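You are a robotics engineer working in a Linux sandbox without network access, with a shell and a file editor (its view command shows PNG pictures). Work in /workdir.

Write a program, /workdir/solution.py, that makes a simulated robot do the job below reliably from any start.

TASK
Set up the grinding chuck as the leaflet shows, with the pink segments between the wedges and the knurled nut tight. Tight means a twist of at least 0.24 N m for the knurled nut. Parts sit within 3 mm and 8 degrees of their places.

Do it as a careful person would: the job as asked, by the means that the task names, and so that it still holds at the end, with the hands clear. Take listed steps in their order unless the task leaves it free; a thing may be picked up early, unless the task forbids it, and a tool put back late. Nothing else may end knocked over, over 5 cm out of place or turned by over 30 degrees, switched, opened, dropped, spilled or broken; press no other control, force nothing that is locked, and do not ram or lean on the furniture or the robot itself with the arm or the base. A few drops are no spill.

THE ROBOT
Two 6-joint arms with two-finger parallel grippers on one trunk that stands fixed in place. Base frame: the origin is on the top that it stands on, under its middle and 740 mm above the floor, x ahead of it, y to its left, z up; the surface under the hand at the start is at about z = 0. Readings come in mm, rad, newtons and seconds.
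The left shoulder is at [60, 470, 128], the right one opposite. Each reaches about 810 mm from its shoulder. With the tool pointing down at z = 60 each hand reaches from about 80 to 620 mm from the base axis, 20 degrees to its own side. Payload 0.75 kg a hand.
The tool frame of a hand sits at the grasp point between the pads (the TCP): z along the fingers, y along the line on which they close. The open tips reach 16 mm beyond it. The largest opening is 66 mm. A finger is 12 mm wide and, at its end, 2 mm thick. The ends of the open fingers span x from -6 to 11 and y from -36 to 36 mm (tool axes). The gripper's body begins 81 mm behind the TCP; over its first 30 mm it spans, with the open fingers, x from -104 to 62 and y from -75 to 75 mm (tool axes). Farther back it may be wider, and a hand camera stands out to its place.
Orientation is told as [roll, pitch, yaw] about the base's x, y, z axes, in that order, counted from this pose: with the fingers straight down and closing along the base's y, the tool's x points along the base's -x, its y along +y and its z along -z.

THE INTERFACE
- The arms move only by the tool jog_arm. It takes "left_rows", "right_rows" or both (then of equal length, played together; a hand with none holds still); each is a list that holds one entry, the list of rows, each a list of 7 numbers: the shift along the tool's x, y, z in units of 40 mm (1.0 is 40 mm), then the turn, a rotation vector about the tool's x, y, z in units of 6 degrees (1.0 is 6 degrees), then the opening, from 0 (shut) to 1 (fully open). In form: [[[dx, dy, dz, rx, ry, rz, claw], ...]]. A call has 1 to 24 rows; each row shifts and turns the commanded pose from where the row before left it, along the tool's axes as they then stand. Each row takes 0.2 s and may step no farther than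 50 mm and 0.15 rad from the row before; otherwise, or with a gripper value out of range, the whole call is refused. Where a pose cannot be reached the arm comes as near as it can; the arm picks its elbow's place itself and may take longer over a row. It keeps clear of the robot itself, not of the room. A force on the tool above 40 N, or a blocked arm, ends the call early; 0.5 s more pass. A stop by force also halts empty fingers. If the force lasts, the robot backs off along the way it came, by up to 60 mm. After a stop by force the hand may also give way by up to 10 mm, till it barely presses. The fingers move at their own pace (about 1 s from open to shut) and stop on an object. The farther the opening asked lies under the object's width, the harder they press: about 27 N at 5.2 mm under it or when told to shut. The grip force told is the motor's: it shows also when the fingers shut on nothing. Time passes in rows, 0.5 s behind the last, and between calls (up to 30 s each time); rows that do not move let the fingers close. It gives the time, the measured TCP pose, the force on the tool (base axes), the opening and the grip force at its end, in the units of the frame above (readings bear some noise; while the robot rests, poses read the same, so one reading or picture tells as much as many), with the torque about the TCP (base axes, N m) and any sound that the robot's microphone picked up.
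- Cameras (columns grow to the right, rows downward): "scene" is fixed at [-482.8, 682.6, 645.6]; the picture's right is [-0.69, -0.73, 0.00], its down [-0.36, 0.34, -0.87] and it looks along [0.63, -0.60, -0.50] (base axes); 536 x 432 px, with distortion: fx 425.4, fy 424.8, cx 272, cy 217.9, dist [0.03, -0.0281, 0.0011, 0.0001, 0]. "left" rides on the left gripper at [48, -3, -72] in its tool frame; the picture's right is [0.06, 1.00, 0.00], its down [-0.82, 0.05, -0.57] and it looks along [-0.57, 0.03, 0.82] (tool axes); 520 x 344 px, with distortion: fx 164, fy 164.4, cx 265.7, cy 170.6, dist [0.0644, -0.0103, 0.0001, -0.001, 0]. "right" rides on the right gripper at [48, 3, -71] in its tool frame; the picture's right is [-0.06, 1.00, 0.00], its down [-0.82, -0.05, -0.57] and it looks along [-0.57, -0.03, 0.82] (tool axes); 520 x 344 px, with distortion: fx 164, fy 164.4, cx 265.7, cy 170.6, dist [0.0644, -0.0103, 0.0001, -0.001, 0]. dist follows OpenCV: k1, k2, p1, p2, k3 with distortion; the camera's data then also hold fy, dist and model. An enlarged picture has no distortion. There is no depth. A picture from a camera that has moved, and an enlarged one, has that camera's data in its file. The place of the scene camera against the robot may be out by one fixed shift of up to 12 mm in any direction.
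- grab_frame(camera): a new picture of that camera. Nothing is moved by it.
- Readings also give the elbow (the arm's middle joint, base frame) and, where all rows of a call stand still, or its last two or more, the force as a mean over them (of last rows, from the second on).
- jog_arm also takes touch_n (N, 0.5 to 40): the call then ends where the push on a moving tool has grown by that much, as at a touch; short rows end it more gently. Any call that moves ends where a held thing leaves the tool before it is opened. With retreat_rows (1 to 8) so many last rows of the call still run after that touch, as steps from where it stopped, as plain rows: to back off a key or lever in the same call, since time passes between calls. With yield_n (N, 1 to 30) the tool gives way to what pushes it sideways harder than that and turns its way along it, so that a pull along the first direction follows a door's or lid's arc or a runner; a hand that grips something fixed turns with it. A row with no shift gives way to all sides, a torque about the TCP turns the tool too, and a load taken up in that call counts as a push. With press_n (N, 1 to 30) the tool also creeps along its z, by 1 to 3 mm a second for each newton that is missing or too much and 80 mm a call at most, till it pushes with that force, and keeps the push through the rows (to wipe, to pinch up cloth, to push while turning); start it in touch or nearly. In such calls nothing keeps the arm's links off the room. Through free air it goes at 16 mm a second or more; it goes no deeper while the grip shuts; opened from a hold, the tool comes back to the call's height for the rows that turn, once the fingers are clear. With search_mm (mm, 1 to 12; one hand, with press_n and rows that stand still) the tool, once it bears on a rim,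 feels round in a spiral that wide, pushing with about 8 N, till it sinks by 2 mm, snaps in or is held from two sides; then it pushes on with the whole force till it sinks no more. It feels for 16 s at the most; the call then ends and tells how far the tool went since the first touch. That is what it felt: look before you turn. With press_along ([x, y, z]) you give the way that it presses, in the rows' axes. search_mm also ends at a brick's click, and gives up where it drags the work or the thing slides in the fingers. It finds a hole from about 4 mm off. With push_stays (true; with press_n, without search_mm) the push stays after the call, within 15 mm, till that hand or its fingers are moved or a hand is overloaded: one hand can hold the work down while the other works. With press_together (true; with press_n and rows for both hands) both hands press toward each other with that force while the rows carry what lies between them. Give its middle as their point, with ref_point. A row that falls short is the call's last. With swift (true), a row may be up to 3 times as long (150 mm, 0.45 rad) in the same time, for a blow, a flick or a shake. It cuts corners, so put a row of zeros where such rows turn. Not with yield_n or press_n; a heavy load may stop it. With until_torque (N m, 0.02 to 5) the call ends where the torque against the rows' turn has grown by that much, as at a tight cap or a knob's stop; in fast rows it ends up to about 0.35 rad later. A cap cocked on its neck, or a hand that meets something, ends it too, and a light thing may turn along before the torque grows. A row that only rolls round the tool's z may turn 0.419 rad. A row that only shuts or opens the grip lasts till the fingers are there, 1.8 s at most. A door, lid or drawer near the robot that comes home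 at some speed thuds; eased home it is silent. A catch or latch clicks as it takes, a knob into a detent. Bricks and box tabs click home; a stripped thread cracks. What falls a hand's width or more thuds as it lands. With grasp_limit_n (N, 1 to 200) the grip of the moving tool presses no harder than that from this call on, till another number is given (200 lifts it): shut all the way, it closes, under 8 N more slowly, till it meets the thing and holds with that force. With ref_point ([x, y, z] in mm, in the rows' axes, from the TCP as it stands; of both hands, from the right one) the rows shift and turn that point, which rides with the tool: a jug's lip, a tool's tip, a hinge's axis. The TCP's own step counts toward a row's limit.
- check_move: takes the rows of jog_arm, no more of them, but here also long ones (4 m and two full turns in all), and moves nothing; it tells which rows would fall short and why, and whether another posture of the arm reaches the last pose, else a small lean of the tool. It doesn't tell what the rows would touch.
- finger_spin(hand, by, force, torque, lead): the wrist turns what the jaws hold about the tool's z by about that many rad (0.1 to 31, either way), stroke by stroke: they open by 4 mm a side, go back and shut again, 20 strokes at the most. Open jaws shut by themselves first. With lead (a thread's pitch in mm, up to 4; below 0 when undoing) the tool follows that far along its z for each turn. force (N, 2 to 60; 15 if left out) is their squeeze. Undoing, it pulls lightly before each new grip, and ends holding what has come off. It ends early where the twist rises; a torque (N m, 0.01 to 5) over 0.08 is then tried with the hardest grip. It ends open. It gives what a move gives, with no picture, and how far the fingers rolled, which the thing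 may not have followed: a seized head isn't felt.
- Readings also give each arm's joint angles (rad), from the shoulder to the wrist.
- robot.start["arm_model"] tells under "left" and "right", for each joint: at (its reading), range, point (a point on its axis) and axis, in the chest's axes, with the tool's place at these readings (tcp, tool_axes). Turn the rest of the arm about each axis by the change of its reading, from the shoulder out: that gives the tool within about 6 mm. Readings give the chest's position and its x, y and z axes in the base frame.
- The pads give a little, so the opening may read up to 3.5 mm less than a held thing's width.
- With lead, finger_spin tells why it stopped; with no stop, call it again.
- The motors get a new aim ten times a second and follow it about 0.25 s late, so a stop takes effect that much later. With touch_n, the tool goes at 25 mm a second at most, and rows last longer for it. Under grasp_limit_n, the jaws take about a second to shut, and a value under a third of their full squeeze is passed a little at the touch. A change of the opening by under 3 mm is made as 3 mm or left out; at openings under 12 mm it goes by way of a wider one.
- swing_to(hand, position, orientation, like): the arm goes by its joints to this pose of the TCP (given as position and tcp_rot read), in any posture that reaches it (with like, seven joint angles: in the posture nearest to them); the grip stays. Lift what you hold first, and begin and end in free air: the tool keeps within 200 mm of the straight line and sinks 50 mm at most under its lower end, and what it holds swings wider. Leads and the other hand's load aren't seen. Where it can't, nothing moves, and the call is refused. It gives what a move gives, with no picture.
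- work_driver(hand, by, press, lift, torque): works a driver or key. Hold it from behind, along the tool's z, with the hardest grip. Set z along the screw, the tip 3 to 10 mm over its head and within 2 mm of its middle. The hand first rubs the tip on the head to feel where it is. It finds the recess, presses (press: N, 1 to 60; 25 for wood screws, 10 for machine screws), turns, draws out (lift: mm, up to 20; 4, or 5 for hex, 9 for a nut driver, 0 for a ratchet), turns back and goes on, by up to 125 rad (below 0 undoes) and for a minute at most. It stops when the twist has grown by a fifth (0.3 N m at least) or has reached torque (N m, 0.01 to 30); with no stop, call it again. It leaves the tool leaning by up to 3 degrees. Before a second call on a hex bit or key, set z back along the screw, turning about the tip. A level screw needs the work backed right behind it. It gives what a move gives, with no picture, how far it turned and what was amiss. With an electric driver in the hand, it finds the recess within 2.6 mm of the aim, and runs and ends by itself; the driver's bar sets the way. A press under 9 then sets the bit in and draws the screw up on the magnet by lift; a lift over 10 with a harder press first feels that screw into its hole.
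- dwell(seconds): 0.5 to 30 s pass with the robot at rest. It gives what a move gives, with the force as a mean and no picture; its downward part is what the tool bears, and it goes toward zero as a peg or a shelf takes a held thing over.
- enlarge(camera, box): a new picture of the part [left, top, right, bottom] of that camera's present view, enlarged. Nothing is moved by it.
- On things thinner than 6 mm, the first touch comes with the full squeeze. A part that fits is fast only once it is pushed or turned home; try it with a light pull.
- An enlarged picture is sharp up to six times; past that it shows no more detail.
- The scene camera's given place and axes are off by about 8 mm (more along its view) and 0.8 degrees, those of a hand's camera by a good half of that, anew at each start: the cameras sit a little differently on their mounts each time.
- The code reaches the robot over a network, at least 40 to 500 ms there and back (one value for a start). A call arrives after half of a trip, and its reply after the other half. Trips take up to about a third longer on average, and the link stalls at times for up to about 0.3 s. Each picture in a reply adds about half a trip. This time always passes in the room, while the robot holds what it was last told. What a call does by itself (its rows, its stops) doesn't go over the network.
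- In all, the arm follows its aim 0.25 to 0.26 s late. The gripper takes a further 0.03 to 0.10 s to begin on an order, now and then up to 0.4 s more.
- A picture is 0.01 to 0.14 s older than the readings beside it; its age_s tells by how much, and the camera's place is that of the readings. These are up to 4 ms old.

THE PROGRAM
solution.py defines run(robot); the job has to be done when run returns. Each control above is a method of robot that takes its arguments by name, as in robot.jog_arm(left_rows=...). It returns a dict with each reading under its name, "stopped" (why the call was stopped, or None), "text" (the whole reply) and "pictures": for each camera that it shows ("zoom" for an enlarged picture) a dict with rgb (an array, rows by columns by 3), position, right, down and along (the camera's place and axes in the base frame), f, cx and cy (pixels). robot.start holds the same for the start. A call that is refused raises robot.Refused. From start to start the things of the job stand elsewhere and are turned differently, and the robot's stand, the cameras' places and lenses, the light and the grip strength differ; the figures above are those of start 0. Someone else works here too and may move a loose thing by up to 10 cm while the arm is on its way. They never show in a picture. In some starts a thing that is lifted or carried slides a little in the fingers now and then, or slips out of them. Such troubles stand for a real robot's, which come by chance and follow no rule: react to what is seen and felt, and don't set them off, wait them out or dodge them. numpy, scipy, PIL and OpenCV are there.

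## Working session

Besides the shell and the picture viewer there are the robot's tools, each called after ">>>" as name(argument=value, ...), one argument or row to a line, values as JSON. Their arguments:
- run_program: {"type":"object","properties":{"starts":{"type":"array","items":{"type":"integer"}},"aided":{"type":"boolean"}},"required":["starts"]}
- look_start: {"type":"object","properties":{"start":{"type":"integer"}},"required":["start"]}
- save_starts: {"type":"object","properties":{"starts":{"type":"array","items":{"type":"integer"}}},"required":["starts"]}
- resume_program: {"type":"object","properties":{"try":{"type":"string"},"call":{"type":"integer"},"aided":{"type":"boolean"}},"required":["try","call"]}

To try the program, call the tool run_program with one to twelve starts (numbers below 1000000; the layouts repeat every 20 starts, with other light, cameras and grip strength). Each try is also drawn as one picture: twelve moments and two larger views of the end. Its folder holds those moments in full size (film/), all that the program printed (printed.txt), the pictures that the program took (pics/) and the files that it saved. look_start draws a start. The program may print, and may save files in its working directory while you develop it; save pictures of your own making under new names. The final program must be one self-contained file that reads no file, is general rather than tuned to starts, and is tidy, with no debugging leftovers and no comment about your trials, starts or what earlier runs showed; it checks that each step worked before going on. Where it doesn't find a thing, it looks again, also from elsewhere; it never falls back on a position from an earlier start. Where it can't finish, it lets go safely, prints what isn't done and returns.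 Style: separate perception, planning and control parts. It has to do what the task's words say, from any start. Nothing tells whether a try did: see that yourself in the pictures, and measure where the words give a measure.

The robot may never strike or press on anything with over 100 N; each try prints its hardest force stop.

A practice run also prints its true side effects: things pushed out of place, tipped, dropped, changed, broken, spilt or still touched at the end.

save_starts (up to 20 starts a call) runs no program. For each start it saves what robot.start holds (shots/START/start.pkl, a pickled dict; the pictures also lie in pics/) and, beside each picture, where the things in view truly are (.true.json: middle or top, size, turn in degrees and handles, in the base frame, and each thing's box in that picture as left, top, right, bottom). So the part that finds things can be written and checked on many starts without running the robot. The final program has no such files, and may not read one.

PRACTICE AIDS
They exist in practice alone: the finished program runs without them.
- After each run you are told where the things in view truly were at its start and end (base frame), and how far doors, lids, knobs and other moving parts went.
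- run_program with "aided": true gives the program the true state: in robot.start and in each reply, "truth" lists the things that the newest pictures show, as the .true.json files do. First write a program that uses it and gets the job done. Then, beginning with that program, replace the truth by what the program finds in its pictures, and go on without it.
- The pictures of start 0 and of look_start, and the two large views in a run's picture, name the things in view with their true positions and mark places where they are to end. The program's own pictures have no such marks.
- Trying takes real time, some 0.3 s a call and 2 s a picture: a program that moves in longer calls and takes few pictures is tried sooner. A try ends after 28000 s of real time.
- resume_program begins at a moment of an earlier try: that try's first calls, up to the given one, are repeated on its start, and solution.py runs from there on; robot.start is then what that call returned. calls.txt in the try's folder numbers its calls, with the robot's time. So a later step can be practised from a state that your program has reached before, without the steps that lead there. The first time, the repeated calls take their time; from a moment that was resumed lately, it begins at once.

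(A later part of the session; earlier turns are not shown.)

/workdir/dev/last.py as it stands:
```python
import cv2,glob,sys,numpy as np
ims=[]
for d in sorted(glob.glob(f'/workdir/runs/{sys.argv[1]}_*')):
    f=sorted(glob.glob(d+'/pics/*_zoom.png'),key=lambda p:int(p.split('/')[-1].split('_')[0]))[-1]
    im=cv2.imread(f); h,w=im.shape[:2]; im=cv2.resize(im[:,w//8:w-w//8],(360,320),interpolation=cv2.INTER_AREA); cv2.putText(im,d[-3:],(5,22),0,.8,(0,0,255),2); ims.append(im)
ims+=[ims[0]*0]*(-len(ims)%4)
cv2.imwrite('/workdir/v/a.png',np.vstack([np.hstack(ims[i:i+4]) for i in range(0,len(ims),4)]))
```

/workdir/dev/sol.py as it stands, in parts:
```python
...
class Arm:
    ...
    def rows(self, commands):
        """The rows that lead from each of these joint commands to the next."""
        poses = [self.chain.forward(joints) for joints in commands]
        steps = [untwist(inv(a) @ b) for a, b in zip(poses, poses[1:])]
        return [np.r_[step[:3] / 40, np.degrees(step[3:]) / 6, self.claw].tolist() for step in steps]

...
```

View /workdir/v/a.png

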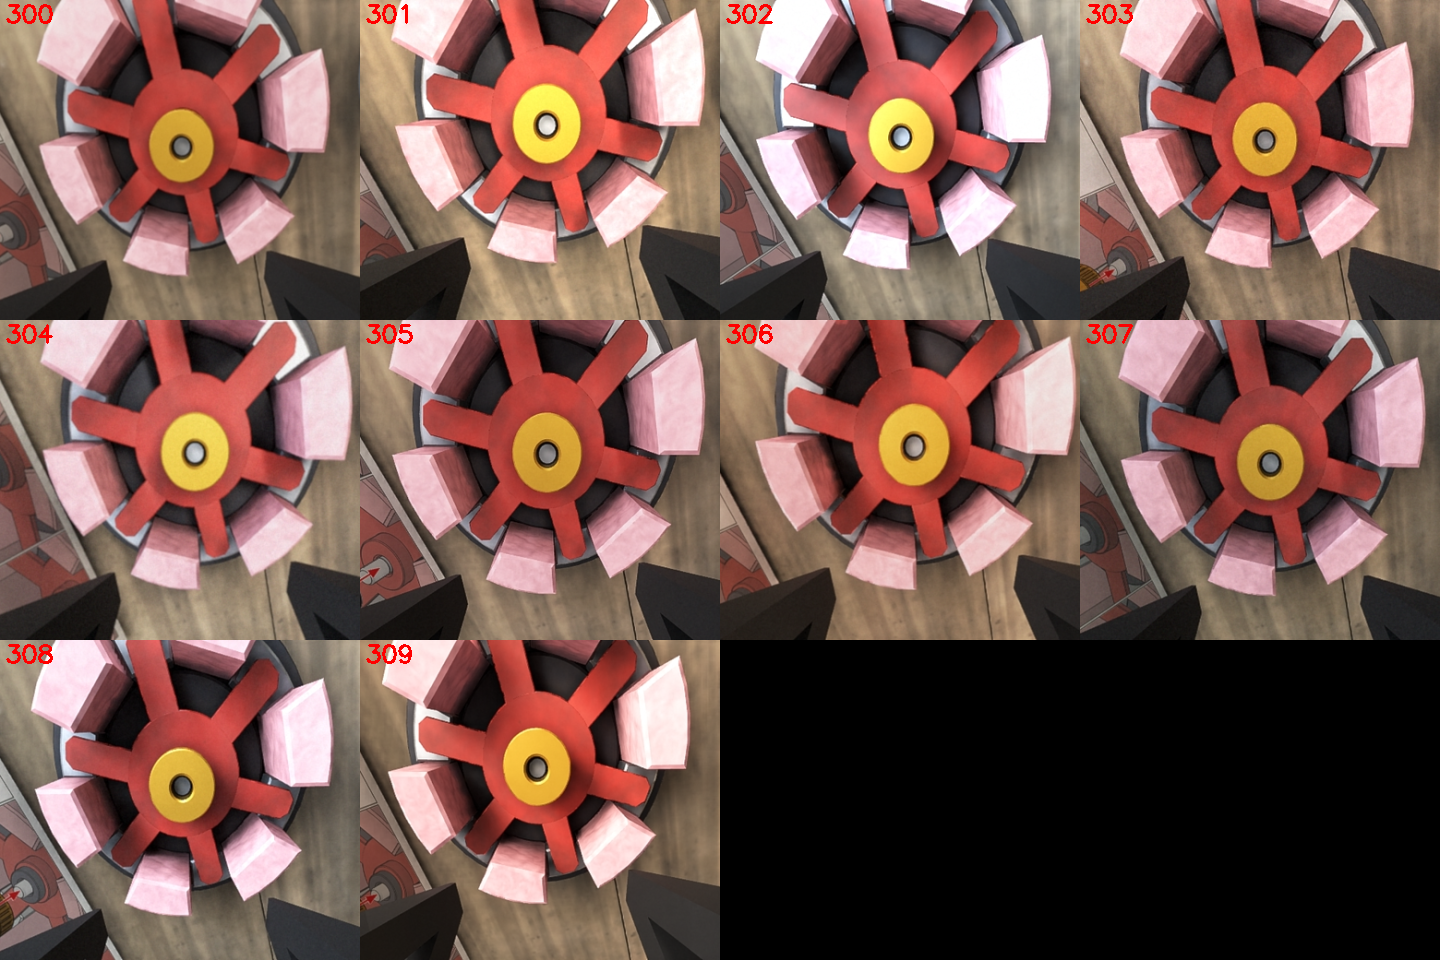

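```bash
cd /workdir; rm -rf runs/040*/pics; cat dev/tq.py; cat dev/rd.py; cat dev/stub.py dev/resume_stub.py; ls dev
```

```text
import sys,pickle,numpy as np
for d in sys.argv[1:]:
    log,_=pickle.load(open(f'/workdir/runs/{d}/log.pkl','rb')); print(d); cur=[]
    def flush():
        if len(cur)>4:
            print('  call',cur[0][0],'N',cur[-1][5],'nut yaw',cur[0][4],'->',cur[-1][4],'gap',cur[4][6],'->',cur[-1][6])
            print('   M  ',' '.join(f'{c[1]*100:3.0f}' for c in cur[:36])); print('   dq ',' '.join(f'{c[2]*1000:3.0f}' for c in cur[:36])); print('   yaw',' '.join(f'{c[4]-cur[0][4]:3.0f}' for c in cur[:36])); print('   off',' '.join(f'{np.linalg.norm(c[3]-cur[4][3]):3.1f}' for c in cur[:36]))
        cur.clear()
    for i,(n,k,r) in enumerate(log):
        if n!='jog_arm' or isinstance(r,str): continue
        s='left' if 'left_rows' in k else 'right'; rows=np.array(k[s+'_rows'][0])
        if len(rows)==1 and 0.5<abs(rows[0,5])<0.8 and np.abs(rows[0,:3]).max()<.01:
            q=r[s+'_joint angles'][6]*(1 if s=='right' else -1)
            if not cur: base=q; cmd=0
            else: cmd+=rows[0,5]*np.radians(6)
            nut=[t for t in r.get('truth') or [] if 'nut' in t['name']]
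            cur.append((i,r[s+'_moment'][2],cmd-(q-base),np.array(r[s+'_position'][:2]),nut[0]['yaw'] if nut else 0,r[s+'_grasp_force'],r[s+'_finger_gap']))
        elif not(len(rows)==2 and rows[0,6]==0): flush()
"""run-down strokes: rd.py batch..."""
import sys,glob,pickle,re,numpy as np
for b in sys.argv[1:]:
  for d in sorted(glob.glob(f'/workdir/runs/{b}_*')):
    try: log,_=pickle.load(open(d+'/log.pkl','rb'))
    except Exception: continue
    out=[]
    for i,(n,k,r) in enumerate(log):
        if n=='jog_arm' and 'until_torque' in k and not isinstance(r,str):
            s='left' if 'left_rows' in k else 'right'; p=log[i-1][2]
            if isinstance(p,str) or s+'_position' not in p: continue
            mv=np.linalg.norm(np.subtract(r[s+'_position'],p[s+'_position'])[:2])
            out.append(f"{r[s+'_moment'][2]:.2f}/{mv:.1f}"+(f"[{'T' if 'torque' in r['stopped'] else 'LEFT'} {r[s+'_joint angles'][6]-p[s+'_joint angles'][6]:.1f}]" if r['stopped'] else '')); g=r[s+'_grasp_force']
    t=open(d+'/trace.txt').read().split('\n')
    if out: print(d.split('/')[-1],g,*out,'|',*[l.split()[3] for l in t if ' regrip' in l],'|',[l.split()[2] for l in t if ' tighten ' in l and '==' not in l])
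import sys; sys.path.insert(0,'/workdir/dev')
import tr
def run(robot): tr.run(robot)
import sys; sys.path.insert(0,'/workdir/dev')
import tr, rec, sol, glob
def run(robot):
    def job(r):
        t=robot.start['time_s']; d=[d for d in glob.glob('/workdir/runs/BATCH_*') if f' {t:.1f} s' in open(d+'/calls.txt').read().split('\n')[-2]][0]
        L=rec.undump(d+'/state_end.pkl',r); L.world.slack=0; r.reply=robot.start
        try: print(sol.screw_down(L,sol.assemble(L)))
        except sol.Trouble as e: print('GIVING UP',e)
    tr.run(robot,job,limit=170)
__pycache__
an1.py
an2.py
an3.py
an4.py
an5.py
at.py
ba.py
base.py
build.py
cal_004_start0.pkl
cal_004_start3.pkl
cal_1.pkl
cal_22.pkl
cal_25.pkl
cal_26.pkl
cal_27.pkl
cal_29.pkl
cal_3.pkl
cal_30.pkl
cal_34.pkl
cal_35.pkl
cal_37.pkl
cal_38.pkl
cs.py
det.py
e21.py
ed.py
edge.pkl
ex.py
ex2.py
fe.py
final_v1.py
final_v2.py
final_v3.py
fr.py
hist.py
last.py
lay.py
leaf
lf.py
lf2.py
lf3.py
lf4.py
lf5.py
lg.py
load.py
load2.py
nut56.pkl
pics.py
pl.py
prep_011_start40.pkl
prep_011_start42.pkl
prep_011_start44.pkl
prep_011_start48.pkl
prep_011_start51.pkl
prep_011_start57.pkl
rd.py
rec.py
rep.py
resume_stub.py
rp.py
sh.py
sh2.py
slips.py
sol.py
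sol_before_elbow.py
st.py
stub.py
t1.py
t2.py
t3.py
t4.py
t5.py
t6.py
t7.py
t8.py
t9.py
tq.py
tr.py
u1.py
u10.py
u2.py
u3.py
u4.py
u5.py
u6.py
u7.py
u8.py
u9.py
v1.py
v2.py
v3.py
v4.py
v5.py
v6.py
v7.py
v8.py
vis.py
vw.py
w1.py
why.py
x1.py
x2.py
x3.py
x4.py
x5.py
```

```bash
cd /workdir/dev; timeout 300 python3 tq.py 039_start230 039_start229 039_start224 039_start235 | cut -c1-170
```

```text
039_start230
  call 747 N 22.3 nut yaw 36.0 -> 23.0 gap 31.1 -> 30.7
   M     8  -3  -2   6  28  28  26  19  22  31  30  34  24  16  19  10
   dq    0  -3   1   3  20  19  16  11  15  18  20  24  20  12  16   6
   yaw   0   0   0   0  -2  -4  -5  -5  -5  -7  -9 -11 -13 -13 -13 -13
   off 0.4 0.2 0.5 0.4 0.0 0.0 0.1 0.4 0.4 0.4 0.6 1.0 1.5 2.5 3.4 4.3
  call 768 N 22.2 nut yaw 23.0 -> 20.0 gap 31.4 -> 30.4
   M     7   6  11   7  27  17  24  28  25  16  21  20  27  13  22  22   6
   dq    0   2   3   4  10   7   9  13   9   6   7  11  11   7   2   8  -7
   yaw   0   0   0   0  -1  -1  -1  -1  -1  -2  -2  -2  -2  -2  -3  -3  -3
   off 0.4 0.4 0.3 0.3 0.0 0.2 0.3 0.4 0.5 0.6 0.6 0.8 0.9 1.8 2.8 3.5 4.5
  call 791 N 21.9 nut yaw 20.0 -> 17.0 gap 31.4 -> 30.4
   M     8   6   4   4  19  20  18  20  31  18  18  24  27  26  14  31   6  14
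   dq    0  -0   1  -0   9   8   7   8  14   2   3   7   9  10   4   4  -0  -0
   yaw   0   0   0   0   0   0  -1  -1  -1  -1  -1  -1  -2  -2  -2  -2  -3  -3
   off 1.0 0.9 0.9 0.7 0.0 0.1 0.4 0.4 0.4 0.6 0.6 0.9 0.9 1.2 2.0 2.8 3.9 5.0
  call 815 N 22.4 nut yaw 17.0 -> 15.0 gap 31.3 -> 30.5
   M     3   1   0   6  32  25  23  22  22  28  22  22  29  26  24  15  20   8
   dq    0  -1   3   6  24  17  16  17  21  18  22  20  20  23  20  15  16   6
   yaw   0   0   0   0   0   0   0   0   0  -1  -1  -1  -1  -1  -2  -2  -2  -2
   off 1.2 0.9 0.4 0.5 0.0 0.0 0.1 0.1 0.2 0.2 0.3 0.3 0.5 1.0 2.1 2.8 3.9 5.1
039_start229
  call 762 N 24.1 nut yaw -24.0 -> -30.0 gap 31.4 -> 30.7
   M     7   4   4   4  13  18  22  31  24  16  25  27  33  28  24  20   7
   dq    0   1  -0  -3   5   7  11  12   6   8  12  13  12  12   2   7   4
   yaw   0   0   0   0   0   0   0  -1  -2  -2  -2  -3  -4  -5  -6  -6  -6
   off 0.3 0.4 0.5 0.6 0.0 0.1 0.3 0.3 0.5 0.6 0.6 0.8 1.5 1.9 2.8 3.8 4.6
  call 786 N 23.9 nut yaw -30.0 -> -34.0 gap 31.4 -> 31.1
   M     5   6   7   8  27  33  13  25  30  18  22  22  32  41  35  24  26
   dq    0   2   3  -0  14  13   9  16  15  11  17  12  20  19  16  15  17
   yaw   0   0   0   0   0  -1  -1  -1  -1  -2  -2  -2  -2  -3  -3  -3  -4
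   off 1.7 1.5 1.6 2.1 0.0 0.2 0.2 0.4 0.5 0.5 0.6 0.6 1.4 2.1 3.0 4.0 4.7
  call 808 N 24.1 nut yaw -34.0 -> -38.0 gap 31.1 -> 30.3
   M     1   7   7   0  39  39  38  31  31  38  20
   dq    0  -0   1   5  25  24  19  20  16  23  10
   yaw   0   0   0   0   0   0  -2  -3  -3  -4  -4
   off 0.3 0.7 0.6 0.8 0.0 1.1 1.4 2.2 3.0 3.6 4.5
039_start224
  call 804 N 20.8 nut yaw 30.0 -> 15.0 gap 31.3 -> 29.7
   M     1   9   7   3  26  25  24  27  29  30  35  18  26  13
   dq    0   6   7  11  22  24  14  19  26  25  24  13  20  12
   yaw   0   0   0   0  -3  -6  -7  -7  -9 -12 -14 -14 -14 -15
   off 1.9 1.9 0.9 0.9 0.0 0.1 0.4 1.0 1.3 1.7 2.1 3.2 3.8 4.8
  call 824 N 21.0 nut yaw 15.0 -> 12.0 gap 31.1 -> 31.1
   M     8   0   5   4  29  23  34  34  39  22  33  34
   dq    0 -10   1  -3  11  10  16  18  21  11  20  19
   yaw   0   0   0   0   0   0   0  -1  -2  -2  -3  -3
   off 0.9 1.3 0.6 0.9 0.0 0.2 0.2 0.7 1.4 2.6 3.3 3.8
039_start235
  call 674 N 33.0 nut yaw 26.0 -> 12.0 gap 31.0 -> 31.0
   M     5   5  -1   4  30  37  42  30  22  29  39  24  28  32  33  43  45
   dq    0   1  -2  -1  12  23  22  21  13  15  17  18  12  21  15  24  25
   yaw   0   0   0   0  -2  -4  -8  -8  -9  -9  -9  -9 -10 -10 -10 -12 -14
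   off 0.2 0.1 0.3 0.1 0.0 0.0 0.0 0.0 0.0 0.0 0.1 0.1 0.3 0.2 0.8 1.2 1.4
```

```bash
cd /workdir/dev; cat > tq2.py <<'E'
import sys,pickle,glob,numpy as np
import cv2
D=[]
for d in sorted(sum((glob.glob(f'/workdir/runs/{a}*') for a in sys.argv[1:]),[])):
    log,_=pickle.load(open(d+'/log.pkl','rb')); pts=[]; s='right'
    idx=[i for i,(n,k,r) in enumerate(log) if n=='jog_arm' and 'until_torque' in k]
    if not idx: continue
    for i in range(idx[-1]-8,len(log)):
        n,k,r=log[i]
        if n!='jog_arm' or isinstance(r,str): continue
        s='left' if 'left_rows' in k else 'right'; rows=np.array(k[s+'_rows'][0])
        nut=[t for t in r.get('truth') or [] if 'nut' in t['name']]
        if nut and rows[0,6]==0 and rows[0,5]>0.3: pts.append((nut[0]['yaw'],r[s+'_moment'][2],r[s+'_grasp_force'],i))
    p=np.array(pts); p[:,0]=-np.degrees(np.unwrap(np.radians(p[:,0]))); 
    print(d[-3:],p[-1,2],' '.join(f'{a-p[-1,0]:.0f}:{m*100:.0f}' for a,m,*_ in p[:30]))
E
timeout 400 python3 tq2.py 039; python3 - <<'E'
import pickle
log,_=pickle.load(open('/workdir/runs/039_start230/log.pkl','rb'))
print([t for t in log[760][2]['truth'] if 'nut' in t['name']]); print(log[760][2]['text'])
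E
grep -l finger_spin /workdir/runs/*/calls.txt
```

```text
211 24.5 -152:3 -134:5 -116:13 -98:11 -80:7 -62:4 -44:12 -26:17 -11:33 -10:34 -9:27 -9:25 -9:29 -7:35 -5:34 -3:37 -2:38 -1:19 -1:31 0:33 0:20
213 25.1 -159:11 -141:4 -123:5 -105:6 -87:8 -69:4 -51:7 -33:12 -17:24 -15:31 -12:34 -10:33 -9:28 -9:21 -9:32 -8:30 -8:33 -8:29 -7:27 -5:36 -3:33 -2:43 -1:36 -1:26 -1:27 0:31
223 26.4 -145:4 -127:0 -109:2 -90:3 -72:-2 -54:2 -36:7 -18:14 -5:38 -5:19 -5:28 -4:30 -4:37 -4:32 -3:28 -3:34 -3:28 -1:45 0:45 0:33
224 21.0 -155:9 -137:3 -119:7 -101:4 -82:5 -65:10 -47:8 -29:15 -18:25 -15:26 -12:25 -11:24 -11:27 -9:29 -6:30 -4:35 -4:18 -4:26 -3:13 -3:29 -3:23 -3:34 -2:34 -1:39 -1:22 0:33 0:34
228 33.1 -161:4 -143:3 -125:-5 -107:2 -89:4 -71:0 -53:2 -35:11 -17:34 -16:27 -14:34 -12:30 -9:36 -7:37 -5:37 -2:41 -1:39 -1:22 0:40 0:41 0:21
229 24.1 -157:5 -139:7 -120:10 -102:4 -84:2 -66:-1 -48:5 -30:19 -14:27 -14:13 -14:18 -14:22 -13:31 -12:24 -12:16 -12:25 -11:27 -10:33 -9:28 -8:24 -8:20 -8:7 -8:27 -7:33 -7:13 -7:25 -7:30 -6:18 -6:22 -6:22
230 22.4 -158:8 -141:8 -122:6 -104:9 -86:0 -68:10 -50:4 -32:10 -22:28 -19:28 -17:28 -16:26 -16:19 -16:22 -14:31 -12:30 -10:34 -8:24 -8:16 -8:19 -8:10 -7:27 -7:17 -7:24 -7:28 -7:25 -6:16 -6:21 -6:20 -6:27
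231 21.5 -163:10 -144:6 -127:12 -108:3 -90:7 -72:7 -54:8 -36:17 -24:26 -22:24 -20:32 -18:30 -17:32 -17:24 -17:25 -15:31 -14:34 -12:39 -11:25 -11:34 -10:38 -10:23 -10:17 -10:21 -10:28 -9:36 -9:23 -9:22 -9:28 -8:32
235 33.0 -157:4 -139:6 -121:10 -103:9 -85:9 -67:0 -48:-2 -31:8 -15:26 -12:30 -10:37 -6:42 -6:30 -5:22 -5:29 -5:39 -5:24 -4:28 -4:32 -4:33 -2:43 0:45
237 33.2 -164:3 -146:0 -128:5 -110:8 -92:9 -74:4 -56:1 -38:10 -21:22 -18:32 -16:40 -13:33 -11:43 -7:39 -5:40 -2:44 0:51
[{'name': 'knurled nut', 'centre': [165.0, -50.0, 67.0], 'size': [32.0, 32.0, 15.0], 'yaw': 23.0, 'tilt': 0, 'foot_top_z': [60.0, 75.0]}]
time_s: 1035.5
left_position: [199.0, 369.5, 250.0]
left_tcp_rot: [0.026, -0.003, -1.581]
left_contact_force: [0.3, -0.3, 0.4]
left_moment: [0.01, -0.02, 0.01]
left_finger_gap: 39.5
left_grasp_force: 0.0
left_joint angles: [0.641, -0.634, 0.0, 2.056, -0.012, 1.696, -0.942]
left_elbow: [-44.1, 548.0, 405.0]
right_position: [165.7, -48.3, 76.9]
right_tcp_rot: [-0.008, -0.002, -2.869]
right_contact_force: [1.6, -4.2, -1.0]
right_moment: [0.12, 0.12, 0.24]
right_finger_gap: 31.2
right_grasp_force: 22.0
right_joint angles: [1.323, 0.339, 0.0, 1.623, 0.005, 1.171, -2.093]
right_elbow: [98.0, -319.0, 391.0]
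right joints allow a turn about the tool's z of: [5.061, -0.873]
chest position: [-0.2, 0.0, 127.9]
chest axes: [[1.0, 0.0, 0.0], [0.0, 1.0, 0.0], [0.0, 0.0, 1.0]]
/workdir/runs/012_start56/calls.txt
/workdir/runs/016_start56/calls.txt
```

>>> run_program(
  starts=[310,311,312,313,314,315,316,317,318,319],
)

```text
start 310: the program ran to its end; ended at 1186 s after 758 calls; force stops 0; side effects: none; picture: runs/041_start310/film.png
truly, at the start (base frame, mm): grinding segment middle [51.0, 91.0, 32.0], turned -179.0 degrees; steel wedge middle [53.0, -202.0, 11.0], turned 139.0 degrees; grinding segment middle [0.0, 148.0, 32.0], turned -2.0 degrees; steel wedge middle [-2.0, -229.0, 11.0], turned -80.0 degrees; grinding segment middle [48.0, 236.0, 32.0], turned -17.0 degrees; steel wedge middle [204.0, -218.0, 11.0], turned 22.0 degrees; grinding segment middle [101.0, 80.0, 32.0], turned -16.0 degrees; steel wedge middle [67.0, -267.0, 11.0], turned 86.0 degrees; grinding segment middle [159.0, 94.0, 32.0], turned -7.0 degrees; steel wedge middle [228.0, -381.0, 11.0], turned -13.0 degrees; grinding segment middle [-4.0, 222.0, 32.0], turned 18.0 degrees; star clamp middle [203.0, 232.0, 8.0], turned -81.0 degrees; thick washer middle [221.0, -164.0, 4.0], turned -99.0 degrees; knurled nut middle [172.0, -278.0, 8.0], turned -83.0 degrees; leaflet middle [369.0, -131.0, 133.0], turned -87.0 degrees; chuck body middle [165.0, -50.0, 34.0], turned -90.0 degrees
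truly, at the end (base frame, mm): steel wedge middle [113.0, -80.0, 25.0], turned -150.0 degrees; grinding segment middle [135.0, -102.0, 46.0], turned -120.0 degrees; steel wedge middle [113.0, -20.0, 25.0], turned 150.0 degrees; grinding segment middle [135.0, 1.0, 46.0], turned 120.0 degrees; steel wedge middle [217.0, -80.0, 25.0], turned -30.0 degrees; grinding segment middle [196.0, 1.0, 46.0], turned 60.0 degrees; steel wedge middle [217.0, -20.0, 25.0], turned 30.0 degrees; grinding segment middle [195.0, -102.0, 46.0], turned -60.0 degrees; steel wedge middle [165.0, 9.0, 25.0], turned 91.0 degrees; grinding segment middle [105.0, -50.0, 46.0], turned -180.0 degrees; steel wedge middle [165.0, -110.0, 25.0], turned -90.0 degrees; grinding segment middle [225.0, -51.0, 46.0], turned 0.0 degrees; star clamp middle [165.0, -51.0, 44.0], turned -90.0 degrees; knurled nut middle [165.0, -50.0, 67.0], turned 25.0 degrees; leaflet middle [369.0, -131.0, 133.0], turned -87.0 degrees; chuck body middle [165.0, -50.0, 34.0], turned -90.0 degrees

start 311: the program ran to its end; ended at 1225 s after 881 calls; force stops 0; side effects: none; picture: runs/041_start311/film.png
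truly, at the start (base frame, mm): steel wedge middle [27.0, -133.0, 11.0], turned 3.0 degrees; grinding segment middle [23.0, 87.0, 32.0], turned -20.0 degrees; steel wedge middle [7.0, -245.0, 11.0], turned 142.0 degrees; grinding segment middle [176.0, 186.0, 32.0], turned -66.0 degrees; steel wedge middle [-12.0, -160.0, 11.0], turned 8.0 degrees; grinding segment middle [41.0, 343.0, 32.0], turned -24.0 degrees; grinding segment middle [97.0, 174.0, 32.0], turned -4.0 degrees; steel wedge middle [260.0, -235.0, 11.0], turned -40.0 degrees; grinding segment middle [35.0, 174.0, 32.0], turned 5.0 degrees; steel wedge middle [99.0, -238.0, 11.0], turned 12.0 degrees; grinding segment middle [14.0, 261.0, 32.0], turned 40.0 degrees; star clamp middle [257.0, 308.0, 8.0], turned -14.0 degrees; thick washer middle [155.0, 136.0, 4.0], turned 113.0 degrees; knurled nut middle [208.0, -200.0, 8.0], turned 12.0 degrees; punch case middle [25.0, -695.0, 9.0], turned -2.0 degrees
truly, at the end (base frame, mm): steel wedge middle [217.0, -30.0, 25.0], turned -31.0 degrees; grinding segment middle [225.0, -1.0, 46.0], turned -1.0 degrees; steel wedge middle [113.0, 29.0, 25.0], turned 150.0 degrees; grinding segment middle [105.0, -1.0, 46.0], turned -180.0 degrees; steel wedge middle [217.0, 30.0, 25.0], turned 29.0 degrees; grinding segment middle [194.0, 52.0, 46.0], turned 60.0 degrees; steel wedge middle [113.0, -30.0, 25.0], turned -150.0 degrees; grinding segment middle [135.0, -51.0, 46.0], turned -120.0 degrees; steel wedge middle [165.0, -60.0, 25.0], turned -89.0 degrees; grinding segment middle [135.0, 51.0, 46.0], turned 120.0 degrees; steel wedge middle [165.0, 59.0, 25.0], turned 90.0 degrees; grinding segment middle [194.0, -52.0, 46.0], turned -60.0 degrees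; star clamp middle [164.0, 0.0, 44.0], turned -30.0 degrees; knurled nut middle [165.0, 0.0, 67.0], turned 79.0 degrees; punch case middle [25.0, -695.0, 9.0], turned -2.0 degrees; chuck body middle [165.0, 0.0, 34.0], turned -90.0 degrees
Trying again: the right arm stopped in row 5 (right hand): the held thing left the tool.
Trying again: the right arm stopped in row 5 (right hand): the held thing left the tool.

start 312: the program ran to its end; ended at 1029 s after 740 calls; force stops 0; side effects: none; picture: runs/041_start312/film.png
truly, at the start (base frame, mm): steel wedge middle [175.0, -148.0, 11.0], turned -44.0 degrees; grinding segment middle [8.0, 149.0, 32.0], turned -4.0 degrees; steel wedge middle [33.0, -190.0, 11.0], turned 21.0 degrees; grinding segment middle [25.0, 244.0, 32.0], turned 4.0 degrees; steel wedge middle [55.0, -321.0, 11.0], turned -17.0 degrees; grinding segment middle [9.0, 333.0, 32.0], turned 10.0 degrees; steel wedge middle [168.0, -205.0, 11.0], turned 21.0 degrees; grinding segment middle [167.0, 145.0, 32.0], turned -6.0 degrees; steel wedge middle [234.0, -263.0, 11.0], turned -8.0 degrees; grinding segment middle [81.0, 200.0, 32.0], turned 42.0 degrees; steel wedge middle [228.0, -316.0, 11.0], turned 8.0 degrees; grinding segment middle [170.0, 230.0, 32.0], turned 104.0 degrees; star clamp middle [245.0, 367.0, 8.0], turned 128.0 degrees; thick washer middle [79.0, -238.0, 4.0], turned 165.0 degrees; knurled nut middle [218.0, -211.0, 8.0], turned 170.0 degrees; leaflet middle [373.0, -105.0, 133.0], turned -87.0 degrees
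truly, at the end (base frame, mm): steel wedge middle [217.0, -30.0, 25.0], turned -30.0 degrees; grinding segment middle [135.0, 52.0, 46.0], turned 120.0 degrees; steel wedge middle [217.0, 30.0, 25.0], turned 30.0 degrees; grinding segment middle [195.0, 52.0, 46.0], turned 60.0 degrees; steel wedge middle [165.0, 60.0, 25.0], turned 90.0 degrees; grinding segment middle [225.0, 1.0, 46.0], turned 0.0 degrees; steel wedge middle [113.0, -30.0, 25.0], turned -151.0 degrees; grinding segment middle [135.0, -52.0, 46.0], turned -119.0 degrees; steel wedge middle [165.0, -60.0, 25.0], turned -90.0 degrees; grinding segment middle [195.0, -52.0, 46.0], turned -60.0 degrees; steel wedge middle [113.0, 30.0, 25.0], turned 150.0 degrees; grinding segment middle [105.0, -1.0, 46.0], turned 180.0 degrees; star clamp middle [165.0, -1.0, 44.0], turned 90.0 degrees; knurled nut middle [165.0, 0.0, 67.0], turned -78.0 degrees; leaflet middle [373.0, -105.0, 133.0], turned -87.0 degrees; chuck body middle [165.0, 0.0, 34.0], turned -90.0 degrees
Trying again: the right arm stopped in row 6 (right hand): the held thing left the tool.

start 313: the program ran to its end; ended at 1094 s after 742 calls; force stops 0; side effects: none; picture: runs/041_start313/film.png
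truly, at the start (base frame, mm): steel wedge middle [17.0, -103.0, 11.0], turned 1.0 degrees; grinding segment middle [150.0, 240.0, 32.0], turned -1.0 degrees; steel wedge middle [205.0, -204.0, 11.0], turned 0.0 degrees; steel wedge middle [24.0, -237.0, 11.0], turned 25.0 degrees; grinding segment middle [-1.0, 202.0, 32.0], turned 93.0 degrees; steel wedge middle [104.0, -140.0, 11.0], turned -105.0 degrees; grinding segment middle [208.0, 184.0, 32.0], turned -3.0 degrees; steel wedge middle [194.0, -263.0, 11.0], turned -15.0 degrees; grinding segment middle [103.0, 260.0, 32.0], turned 13.0 degrees; steel wedge middle [144.0, -251.0, 11.0], turned 49.0 degrees; grinding segment middle [5.0, 301.0, 32.0], turned -58.0 degrees; star clamp middle [316.0, 330.0, 8.0], turned 75.0 degrees; thick washer middle [269.0, -271.0, 4.0], turned 65.0 degrees; knurled nut middle [228.0, -148.0, 8.0], turned -64.0 degrees; leaflet middle [379.0, 0.0, 133.0], turned -93.0 degrees
truly, at the end (base frame, mm): steel wedge middle [217.0, -30.0, 25.0], turned -30.0 degrees; grinding segment middle [225.0, 0.0, 46.0], turned 0.0 degrees; steel wedge middle [217.0, 30.0, 25.0], turned 31.0 degrees; grinding segment middle [195.0, 52.0, 46.0], turned 60.0 degrees; steel wedge middle [165.0, 60.0, 25.0], turned 90.0 degrees; grinding segment middle [106.0, 0.0, 46.0], turned 180.0 degrees; steel wedge middle [113.0, 30.0, 25.0], turned 150.0 degrees; grinding segment middle [136.0, -53.0, 46.0], turned -120.0 degrees; steel wedge middle [165.0, -60.0, 25.0], turned -90.0 degrees; grinding segment middle [196.0, -51.0, 46.0], turned -59.0 degrees; steel wedge middle [113.0, -30.0, 25.0], turned -151.0 degrees; grinding segment middle [135.0, 52.0, 46.0], turned 120.0 degrees;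 star clamp middle [165.0, 0.0, 44.0], turned 30.0 degrees; knurled nut middle [165.0, 0.0, 67.0], turned 13.0 degrees; leaflet middle [379.0, 0.0, 133.0], turned -93.0 degrees; punch case middle [25.0, -695.0, 9.0], turned -2.0 degrees
Trying again: the steel wedge is not where it was.

start 314: the program ran to its end; ended at 968 s after 742 calls; force stops 0; side effects: none; picture: runs/041_start314/film.png
truly, at the start (base frame, mm): steel wedge middle [22.0, -106.0, 11.0], turned 27.0 degrees; grinding segment middle [34.0, 78.0, 32.0], turned -15.0 degrees; steel wedge middle [172.0, -209.0, 11.0], turned -1.0 degrees; grinding segment middle [20.0, 244.0, 32.0], turned 12.0 degrees; steel wedge middle [58.0, -254.0, 11.0], turned 19.0 degrees; grinding segment middle [155.0, 237.0, 32.0], turned 5.0 degrees; steel wedge middle [112.0, -124.0, 11.0], turned -125.0 degrees; grinding segment middle [206.0, 182.0, 32.0], turned -109.0 degrees; steel wedge middle [168.0, -124.0, 11.0], turned -28.0 degrees; grinding segment middle [25.0, 179.0, 32.0], turned -24.0 degrees; steel wedge middle [130.0, -297.0, 11.0], turned -19.0 degrees; grinding segment middle [158.0, 332.0, 32.0], turned -8.0 degrees; star clamp middle [270.0, 332.0, 8.0], turned 113.0 degrees; thick washer middle [276.0, -318.0, 4.0], turned -20.0 degrees; knurled nut middle [228.0, -242.0, 8.0], turned -75.0 degrees; leaflet middle [385.0, -12.0, 133.0], turned -94.0 degrees
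truly, at the end (base frame, mm): steel wedge middle [217.0, -30.0, 25.0], turned -30.0 degrees; grinding segment middle [224.0, 1.0, 46.0], turned 0.0 degrees; steel wedge middle [165.0, 60.0, 25.0], turned 90.0 degrees; grinding segment middle [135.0, -52.0, 46.0], turned -120.0 degrees; steel wedge middle [217.0, 30.0, 25.0], turned 29.0 degrees; grinding segment middle [134.0, 52.0, 46.0], turned 120.0 degrees; steel wedge middle [113.0, 30.0, 25.0], turned 150.0 degrees; grinding segment middle [105.0, 0.0, 46.0], turned 180.0 degrees; steel wedge middle [113.0, -30.0, 25.0], turned -150.0 degrees; grinding segment middle [195.0, 52.0, 46.0], turned 60.0 degrees; steel wedge middle [165.0, -60.0, 25.0], turned -90.0 degrees; grinding segment middle [194.0, -51.0, 46.0], turned -60.0 degrees; star clamp middle [164.0, 0.0, 44.0], turned 30.0 degrees; knurled nut middle [165.0, 0.0, 67.0], turned 26.0 degrees; leaflet middle [385.0, -12.0, 133.0], turned -94.0 degrees; punch case middle [25.0, -695.0, 9.0], turned -2.0 degrees
Trying again: the steel wedge is not where it was.

start 315: the program ran to its end; ended at 928 s after 733 calls; force stops 0; side effects: none; picture: runs/041_start315/film.png
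truly, at the start (base frame, mm): steel wedge middle [164.0, -112.0, 11.0], turned 137.0 degrees; grinding segment middle [5.0, 159.0, 32.0], turned -8.0 degrees; steel wedge middle [67.0, -179.0, 11.0], turned 30.0 degrees; grinding segment middle [0.0, 96.0, 32.0], turned 3.0 degrees; steel wedge middle [10.0, -260.0, 11.0], turned 33.0 degrees; grinding segment middle [-9.0, 317.0, 32.0], turned 4.0 degrees; steel wedge middle [107.0, -126.0, 11.0], turned 13.0 degrees; grinding segment middle [145.0, 214.0, 32.0], turned -4.0 degrees; steel wedge middle [240.0, -193.0, 11.0], turned 27.0 degrees; grinding segment middle [138.0, 148.0, 32.0], turned 31.0 degrees; steel wedge middle [170.0, -183.0, 11.0], turned -32.0 degrees; grinding segment middle [83.0, 238.0, 32.0], turned 40.0 degrees; star clamp middle [236.0, 293.0, 8.0], turned 92.0 degrees; knurled nut middle [264.0, -290.0, 8.0], turned -62.0 degrees; leaflet middle [384.0, -20.0, 133.0], turned -92.0 degrees; chuck body middle [165.0, 0.0, 34.0], turned -90.0 degrees
truly, at the end (base frame, mm): steel wedge middle [113.0, -30.0, 25.0], turned -150.0 degrees; grinding segment middle [136.0, -52.0, 46.0], turned -120.0 degrees; steel wedge middle [113.0, 30.0, 25.0], turned 150.0 degrees; grinding segment middle [225.0, 0.0, 46.0], turned -1.0 degrees; steel wedge middle [165.0, 60.0, 25.0], turned 90.0 degrees; grinding segment middle [195.0, 52.0, 46.0], turned 60.0 degrees; steel wedge middle [217.0, -31.0, 25.0], turned -30.0 degrees; grinding segment middle [135.0, 52.0, 46.0], turned 120.0 degrees; steel wedge middle [217.0, 30.0, 25.0], turned 30.0 degrees; grinding segment middle [195.0, -52.0, 46.0], turned -60.0 degrees; steel wedge middle [165.0, -60.0, 25.0], turned -90.0 degrees; grinding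 segment middle [106.0, -1.0, 46.0], turned -180.0 degrees; star clamp middle [165.0, 0.0, 44.0], turned 30.0 degrees; knurled nut middle [165.0, 0.0, 67.0], turned 12.0 degrees; leaflet middle [384.0, -20.0, 133.0], turned -92.0 degrees; chuck body middle [165.0, 0.0, 34.0], turned -90.0 degrees

start 316: the program ran to its end; ended at 1397 s after 782 calls; force stops 0; side effects: none; picture: runs/041_start316/film.png
truly, at the start (base frame, mm): steel wedge middle [21.0, -192.0, 11.0], turned 19.0 degrees; grinding segment middle [136.0, 237.0, 32.0], turned 9.0 degrees; steel wedge middle [188.0, -199.0, 11.0], turned -18.0 degrees; grinding segment middle [-4.0, 159.0, 32.0], turned -40.0 degrees; steel wedge middle [86.0, -267.0, 11.0], turned 15.0 degrees; grinding segment middle [10.0, 225.0, 32.0], turned 12.0 degrees; steel wedge middle [185.0, -133.0, 11.0], turned 34.0 degrees; grinding segment middle [194.0, 199.0, 32.0], turned -112.0 degrees; steel wedge middle [119.0, -196.0, 11.0], turned 18.0 degrees; grinding segment middle [135.0, 153.0, 32.0], turned -8.0 degrees; steel wedge middle [74.0, -205.0, 11.0], turned 161.0 degrees; grinding segment middle [60.0, 311.0, 32.0], turned 21.0 degrees; star clamp middle [246.0, 368.0, 8.0], turned -59.0 degrees; thick washer middle [195.0, -321.0, 4.0], turned -59.0 degrees; knurled nut middle [181.0, -269.0, 8.0], turned -80.0 degrees; leaflet middle [390.0, -71.0, 133.0], turned -88.0 degrees
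truly, at the end (base frame, mm): steel wedge middle [165.0, -61.0, 25.0], turned -90.0 degrees; grinding segment middle [135.0, 51.0, 46.0], turned 120.0 degrees; steel wedge middle [165.0, 59.0, 25.0], turned 90.0 degrees; grinding segment middle [225.0, -2.0, 46.0], turned 0.0 degrees; steel wedge middle [217.0, -31.0, 25.0], turned -30.0 degrees; grinding segment middle [194.0, -52.0, 46.0], turned -61.0 degrees; steel wedge middle [113.0, 29.0, 25.0], turned 150.0 degrees; grinding segment middle [105.0, 0.0, 46.0], turned 179.0 degrees; steel wedge middle [217.0, 29.0, 25.0], turned 30.0 degrees; grinding segment middle [194.0, 52.0, 46.0], turned 60.0 degrees; steel wedge middle [113.0, -31.0, 25.0], turned -150.0 degrees; grinding segment middle [135.0, -53.0, 46.0], turned -120.0 degrees; star clamp middle [165.0, -1.0, 44.0], turned -90.0 degrees; knurled nut middle [165.0, -1.0, 67.0], turned 29.0 degrees; leaflet middle [390.0, -71.0, 133.0], turned -88.0 degrees; chuck body middle [165.0, -1.0, 34.0], turned -90.0 degrees
Trying again: the right arm stopped in row 5 (right hand): the held thing left the tool.

start 317: the program ran to its end; ended at 942 s after 706 calls; force stops 0; side effects: none; picture: runs/041_start317/film.png
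truly, at the start (base frame, mm): steel wedge middle [52.0, -82.0, 11.0], turned -37.0 degrees; grinding segment middle [14.0, 82.0, 32.0], turned -10.0 degrees; steel wedge middle [189.0, -259.0, 11.0], turned -25.0 degrees; grinding segment middle [24.0, 172.0, 32.0], turned 21.0 degrees; steel wedge middle [45.0, -297.0, 11.0], turned -178.0 degrees; grinding segment middle [35.0, 254.0, 32.0], turned -25.0 degrees; steel wedge middle [220.0, -141.0, 11.0], turned -78.0 degrees; grinding segment middle [97.0, 124.0, 32.0], turned -23.0 degrees; steel wedge middle [80.0, -211.0, 11.0], turned -11.0 degrees; grinding segment middle [98.0, 200.0, 32.0], turned 3.0 degrees; steel wedge middle [33.0, -207.0, 11.0], turned -5.0 degrees; grinding segment middle [23.0, 328.0, 32.0], turned -8.0 degrees; star clamp middle [201.0, 213.0, 8.0], turned -92.0 degrees; thick washer middle [310.0, -286.0, 4.0], turned -127.0 degrees; knurled nut middle [245.0, -260.0, 8.0], turned -86.0 degrees; leaflet middle [390.0, 18.0, 133.0], turned -89.0 degrees
truly, at the end (base frame, mm): steel wedge middle [217.0, -30.0, 25.0], turned -29.0 degrees; grinding segment middle [225.0, -1.0, 46.0], turned 0.0 degrees; steel wedge middle [217.0, 30.0, 25.0], turned 30.0 degrees; grinding segment middle [105.0, 0.0, 46.0], turned -180.0 degrees; steel wedge middle [113.0, 30.0, 25.0], turned 150.0 degrees; grinding segment middle [194.0, 53.0, 46.0], turned 60.0 degrees; steel wedge middle [113.0, -30.0, 25.0], turned -149.0 degrees; grinding segment middle [135.0, -52.0, 46.0], turned -120.0 degrees; steel wedge middle [165.0, 60.0, 25.0], turned 90.0 degrees; grinding segment middle [135.0, 52.0, 46.0], turned 120.0 degrees; steel wedge middle [165.0, -60.0, 25.0], turned -90.0 degrees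; grinding segment middle [195.0, -52.0, 46.0], turned -60.0 degrees; star clamp middle [165.0, 1.0, 44.0], turned -90.0 degrees; knurled nut middle [165.0, 0.0, 67.0], turned 27.0 degrees; leaflet middle [390.0, 18.0, 133.0], turned -89.0 degrees; punch case middle [25.0, -695.0, 9.0], turned -2.0 degrees

start 318: the program ran to its end; ended at 816 s after 668 calls; force stops 0; side effects: none; picture: runs/041_start318/film.png
truly, at the start (base frame, mm): steel wedge middle [37.0, -118.0, 11.0], turned 26.0 degrees; grinding segment middle [14.0, 114.0, 32.0], turned -109.0 degrees; steel wedge middle [44.0, -232.0, 11.0], turned 14.0 degrees; grinding segment middle [44.0, 180.0, 32.0], turned -25.0 degrees; steel wedge middle [3.0, -204.0, 11.0], turned 1.0 degrees; grinding segment middle [-9.0, 195.0, 32.0], turned -27.0 degrees; steel wedge middle [177.0, -169.0, 11.0], turned 19.0 degrees; grinding segment middle [143.0, 130.0, 32.0], turned 3.0 degrees; steel wedge middle [229.0, -150.0, 11.0], turned -125.0 degrees; grinding segment middle [204.0, 134.0, 32.0], turned -18.0 degrees; steel wedge middle [143.0, -310.0, 11.0], turned -60.0 degrees; grinding segment middle [1.0, 259.0, 32.0], turned -21.0 degrees; star clamp middle [198.0, 247.0, 8.0], turned 0.0 degrees; thick washer middle [205.0, -246.0, 4.0], turned 168.0 degrees; knurled nut middle [262.0, -242.0, 8.0], turned -69.0 degrees; leaflet middle [387.0, 30.0, 133.0], turned -88.0 degrees
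truly, at the end (base frame, mm): steel wedge middle [217.0, 30.0, 25.0], turned 30.0 degrees; grinding segment middle [106.0, 0.0, 46.0], turned -180.0 degrees; steel wedge middle [165.0, 59.0, 25.0], turned 90.0 degrees; grinding segment middle [195.0, 51.0, 46.0], turned 60.0 degrees; steel wedge middle [165.0, -60.0, 25.0], turned -90.0 degrees; grinding segment middle [195.0, -53.0, 46.0], turned -60.0 degrees; steel wedge middle [113.0, 30.0, 25.0], turned 151.0 degrees; grinding segment middle [135.0, 52.0, 46.0], turned 120.0 degrees; steel wedge middle [113.0, -30.0, 25.0], turned -150.0 degrees; grinding segment middle [225.0, 0.0, 46.0], turned 0.0 degrees; steel wedge middle [217.0, -30.0, 25.0], turned -30.0 degrees; grinding segment middle [135.0, -52.0, 46.0], turned -120.0 degrees; star clamp middle [164.0, -1.0, 44.0], turned -30.0 degrees; knurled nut middle [165.0, 0.0, 67.0], turned 30.0 degrees; leaflet middle [387.0, 30.0, 133.0], turned -88.0 degrees; chuck body middle [165.0, 0.0, 34.0], turned -90.0 degrees

start 319: the program ran to its end; ended at 1078 s after 740 calls; force stops 0; side effects: none; picture: runs/041_start319/film.png
truly, at the start (base frame, mm): steel wedge middle [47.0, -170.0, 11.0], turned -43.0 degrees; grinding segment middle [148.0, 143.0, 32.0], turned -11.0 degrees; steel wedge middle [-13.0, -125.0, 11.0], turned 7.0 degrees; grinding segment middle [-3.0, 241.0, 32.0], turned -37.0 degrees; grinding segment middle [27.0, 314.0, 32.0], turned -12.0 degrees; steel wedge middle [47.0, -108.0, 11.0], turned 26.0 degrees; grinding segment middle [-4.0, 90.0, 32.0], turned -27.0 degrees; steel wedge middle [181.0, -260.0, 11.0], turned 144.0 degrees; grinding segment middle [95.0, 191.0, 32.0], turned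 14.0 degrees; steel wedge middle [201.0, -331.0, 11.0], turned -4.0 degrees; grinding segment middle [159.0, 223.0, 32.0], turned 2.0 degrees; star clamp middle [226.0, 365.0, 8.0], turned 79.0 degrees; thick washer middle [187.0, -203.0, 4.0], turned 145.0 degrees; knurled nut middle [198.0, -136.0, 8.0], turned -146.0 degrees
truly, at the end (base frame, mm): steel wedge middle [113.0, 30.0, 25.0], turned 150.0 degrees; grinding segment middle [105.0, 0.0, 46.0], turned -180.0 degrees; steel wedge middle [217.0, -30.0, 25.0], turned -30.0 degrees; grinding segment middle [195.0, -52.0, 46.0], turned -60.0 degrees; steel wedge middle [165.0, -59.0, 25.0], turned -90.0 degrees; grinding segment middle [135.0, -51.0, 46.0], turned -120.0 degrees; steel wedge middle [217.0, 30.0, 25.0], turned 30.0 degrees; grinding segment middle [225.0, -1.0, 46.0], turned -1.0 degrees; steel wedge middle [113.0, -30.0, 25.0], turned -150.0 degrees; grinding segment middle [136.0, 51.0, 46.0], turned 120.0 degrees; steel wedge middle [165.0, 60.0, 25.0], turned 91.0 degrees; grinding segment middle [196.0, 51.0, 46.0], turned 60.0 degrees; star clamp middle [165.0, -1.0, 44.0], turned 29.0 degrees; knurled nut middle [165.0, 0.0, 67.0], turned -49.0 degrees; leaflet middle [377.0, -21.0, 133.0], turned -89.0 degrees; punch case middle [25.0, -695.0, 9.0], turned -2.0 degrees
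Trying again: the steel wedge is not where it was.
```

```bash
cd /workdir; python3 dev/last.py 041; for s in 311 312 313 314 316 319; do echo $s $(grep swing_to runs/041_start$s/calls.txt | awk '{print $1":"$2}'); done; ls runs/041_start311/pics | sed -n 1,30p | tr '\n' ' '
```

```text
311 3:7.0 6:14.0 213:383.2 731:1009.9 839:1172.5 876:1210.1
312 3:7.3 6:15.2 163:241.7 683:957.1 734:1012.1
313 3:8.1 6:15.4 87:151.0 702:1036.5 737:1078.4
314 3:7.7 6:14.7 162:218.7 709:920.0 736:951.1
316 4:12.0 7:19.8 325:645.4 752:1344.5 776:1378.8
319 3:7.4 6:14.9 156:240.3 696:1017.1 735:1062.9
000_left.json 000_left.png 000_right.json 000_right.png 000_scene.json 000_scene.png 011_zoom.json 011_zoom.png 015_zoom.json 015_zoom.png 017_zoom.json 017_zoom.png 018_zoom.json 018_zoom.png 020_zoom.json 020_zoom.png 021_zoom.json 021_zoom.png 024_zoom.json 024_zoom.png 025_zoom.json 025_zoom.png 027_zoom.json 027_zoom.png 028_zoom.json 028_zoom.png 031_zoom.json 031_zoom.png 033_zoom.json 033_zoom.png 
```

View /workdir/v/a.png

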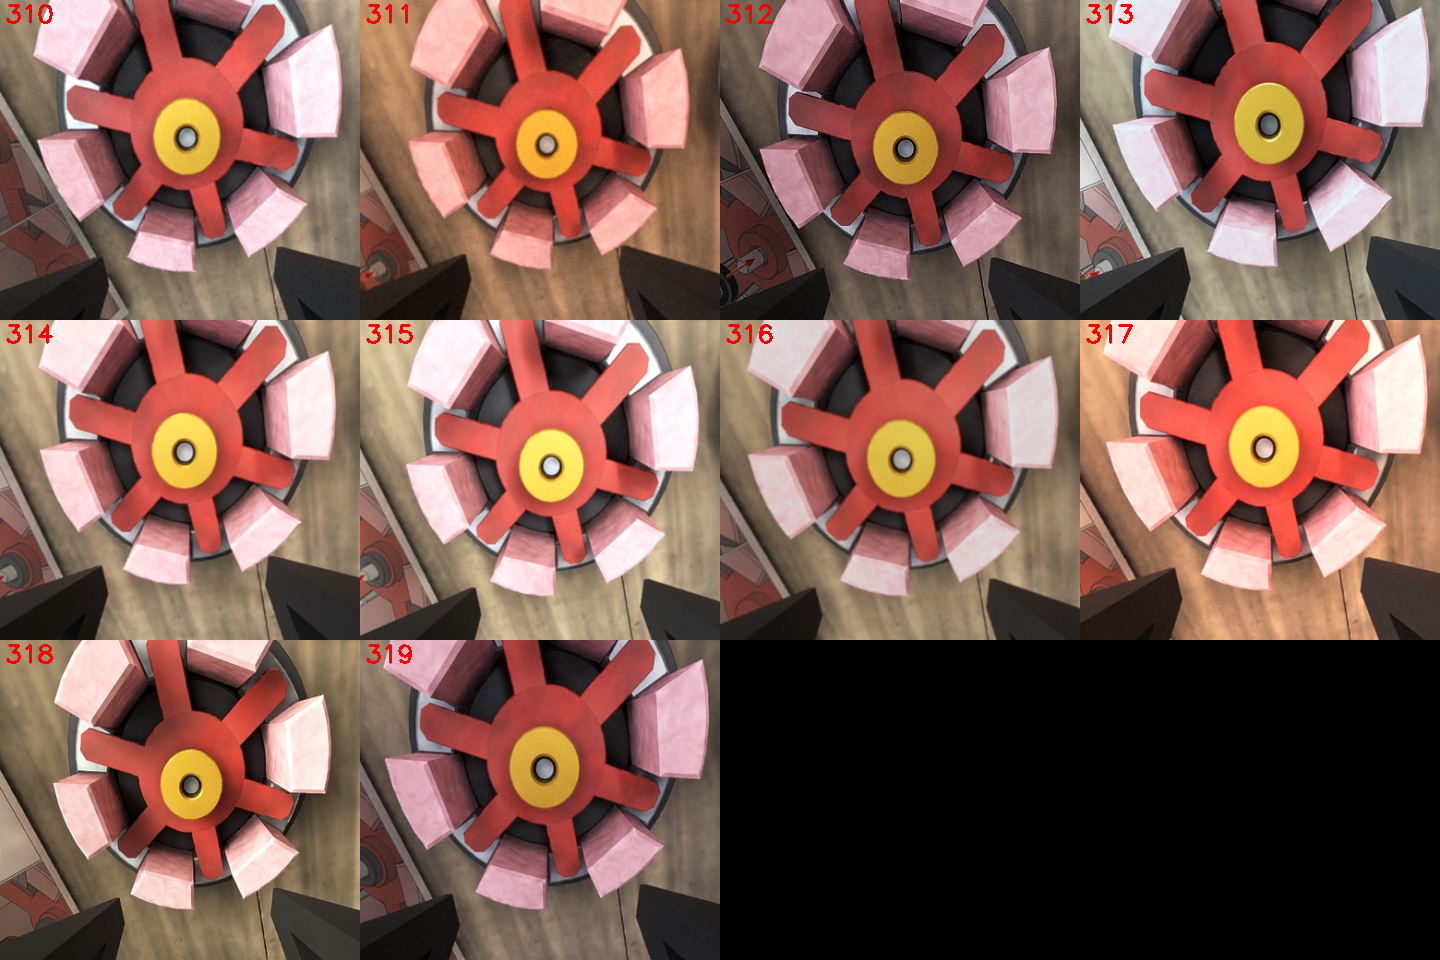

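```bash
cd /workdir; rm -rf runs/041*/pics; cmp solution.py dev/sol.py && echo same
```

```text
same
```

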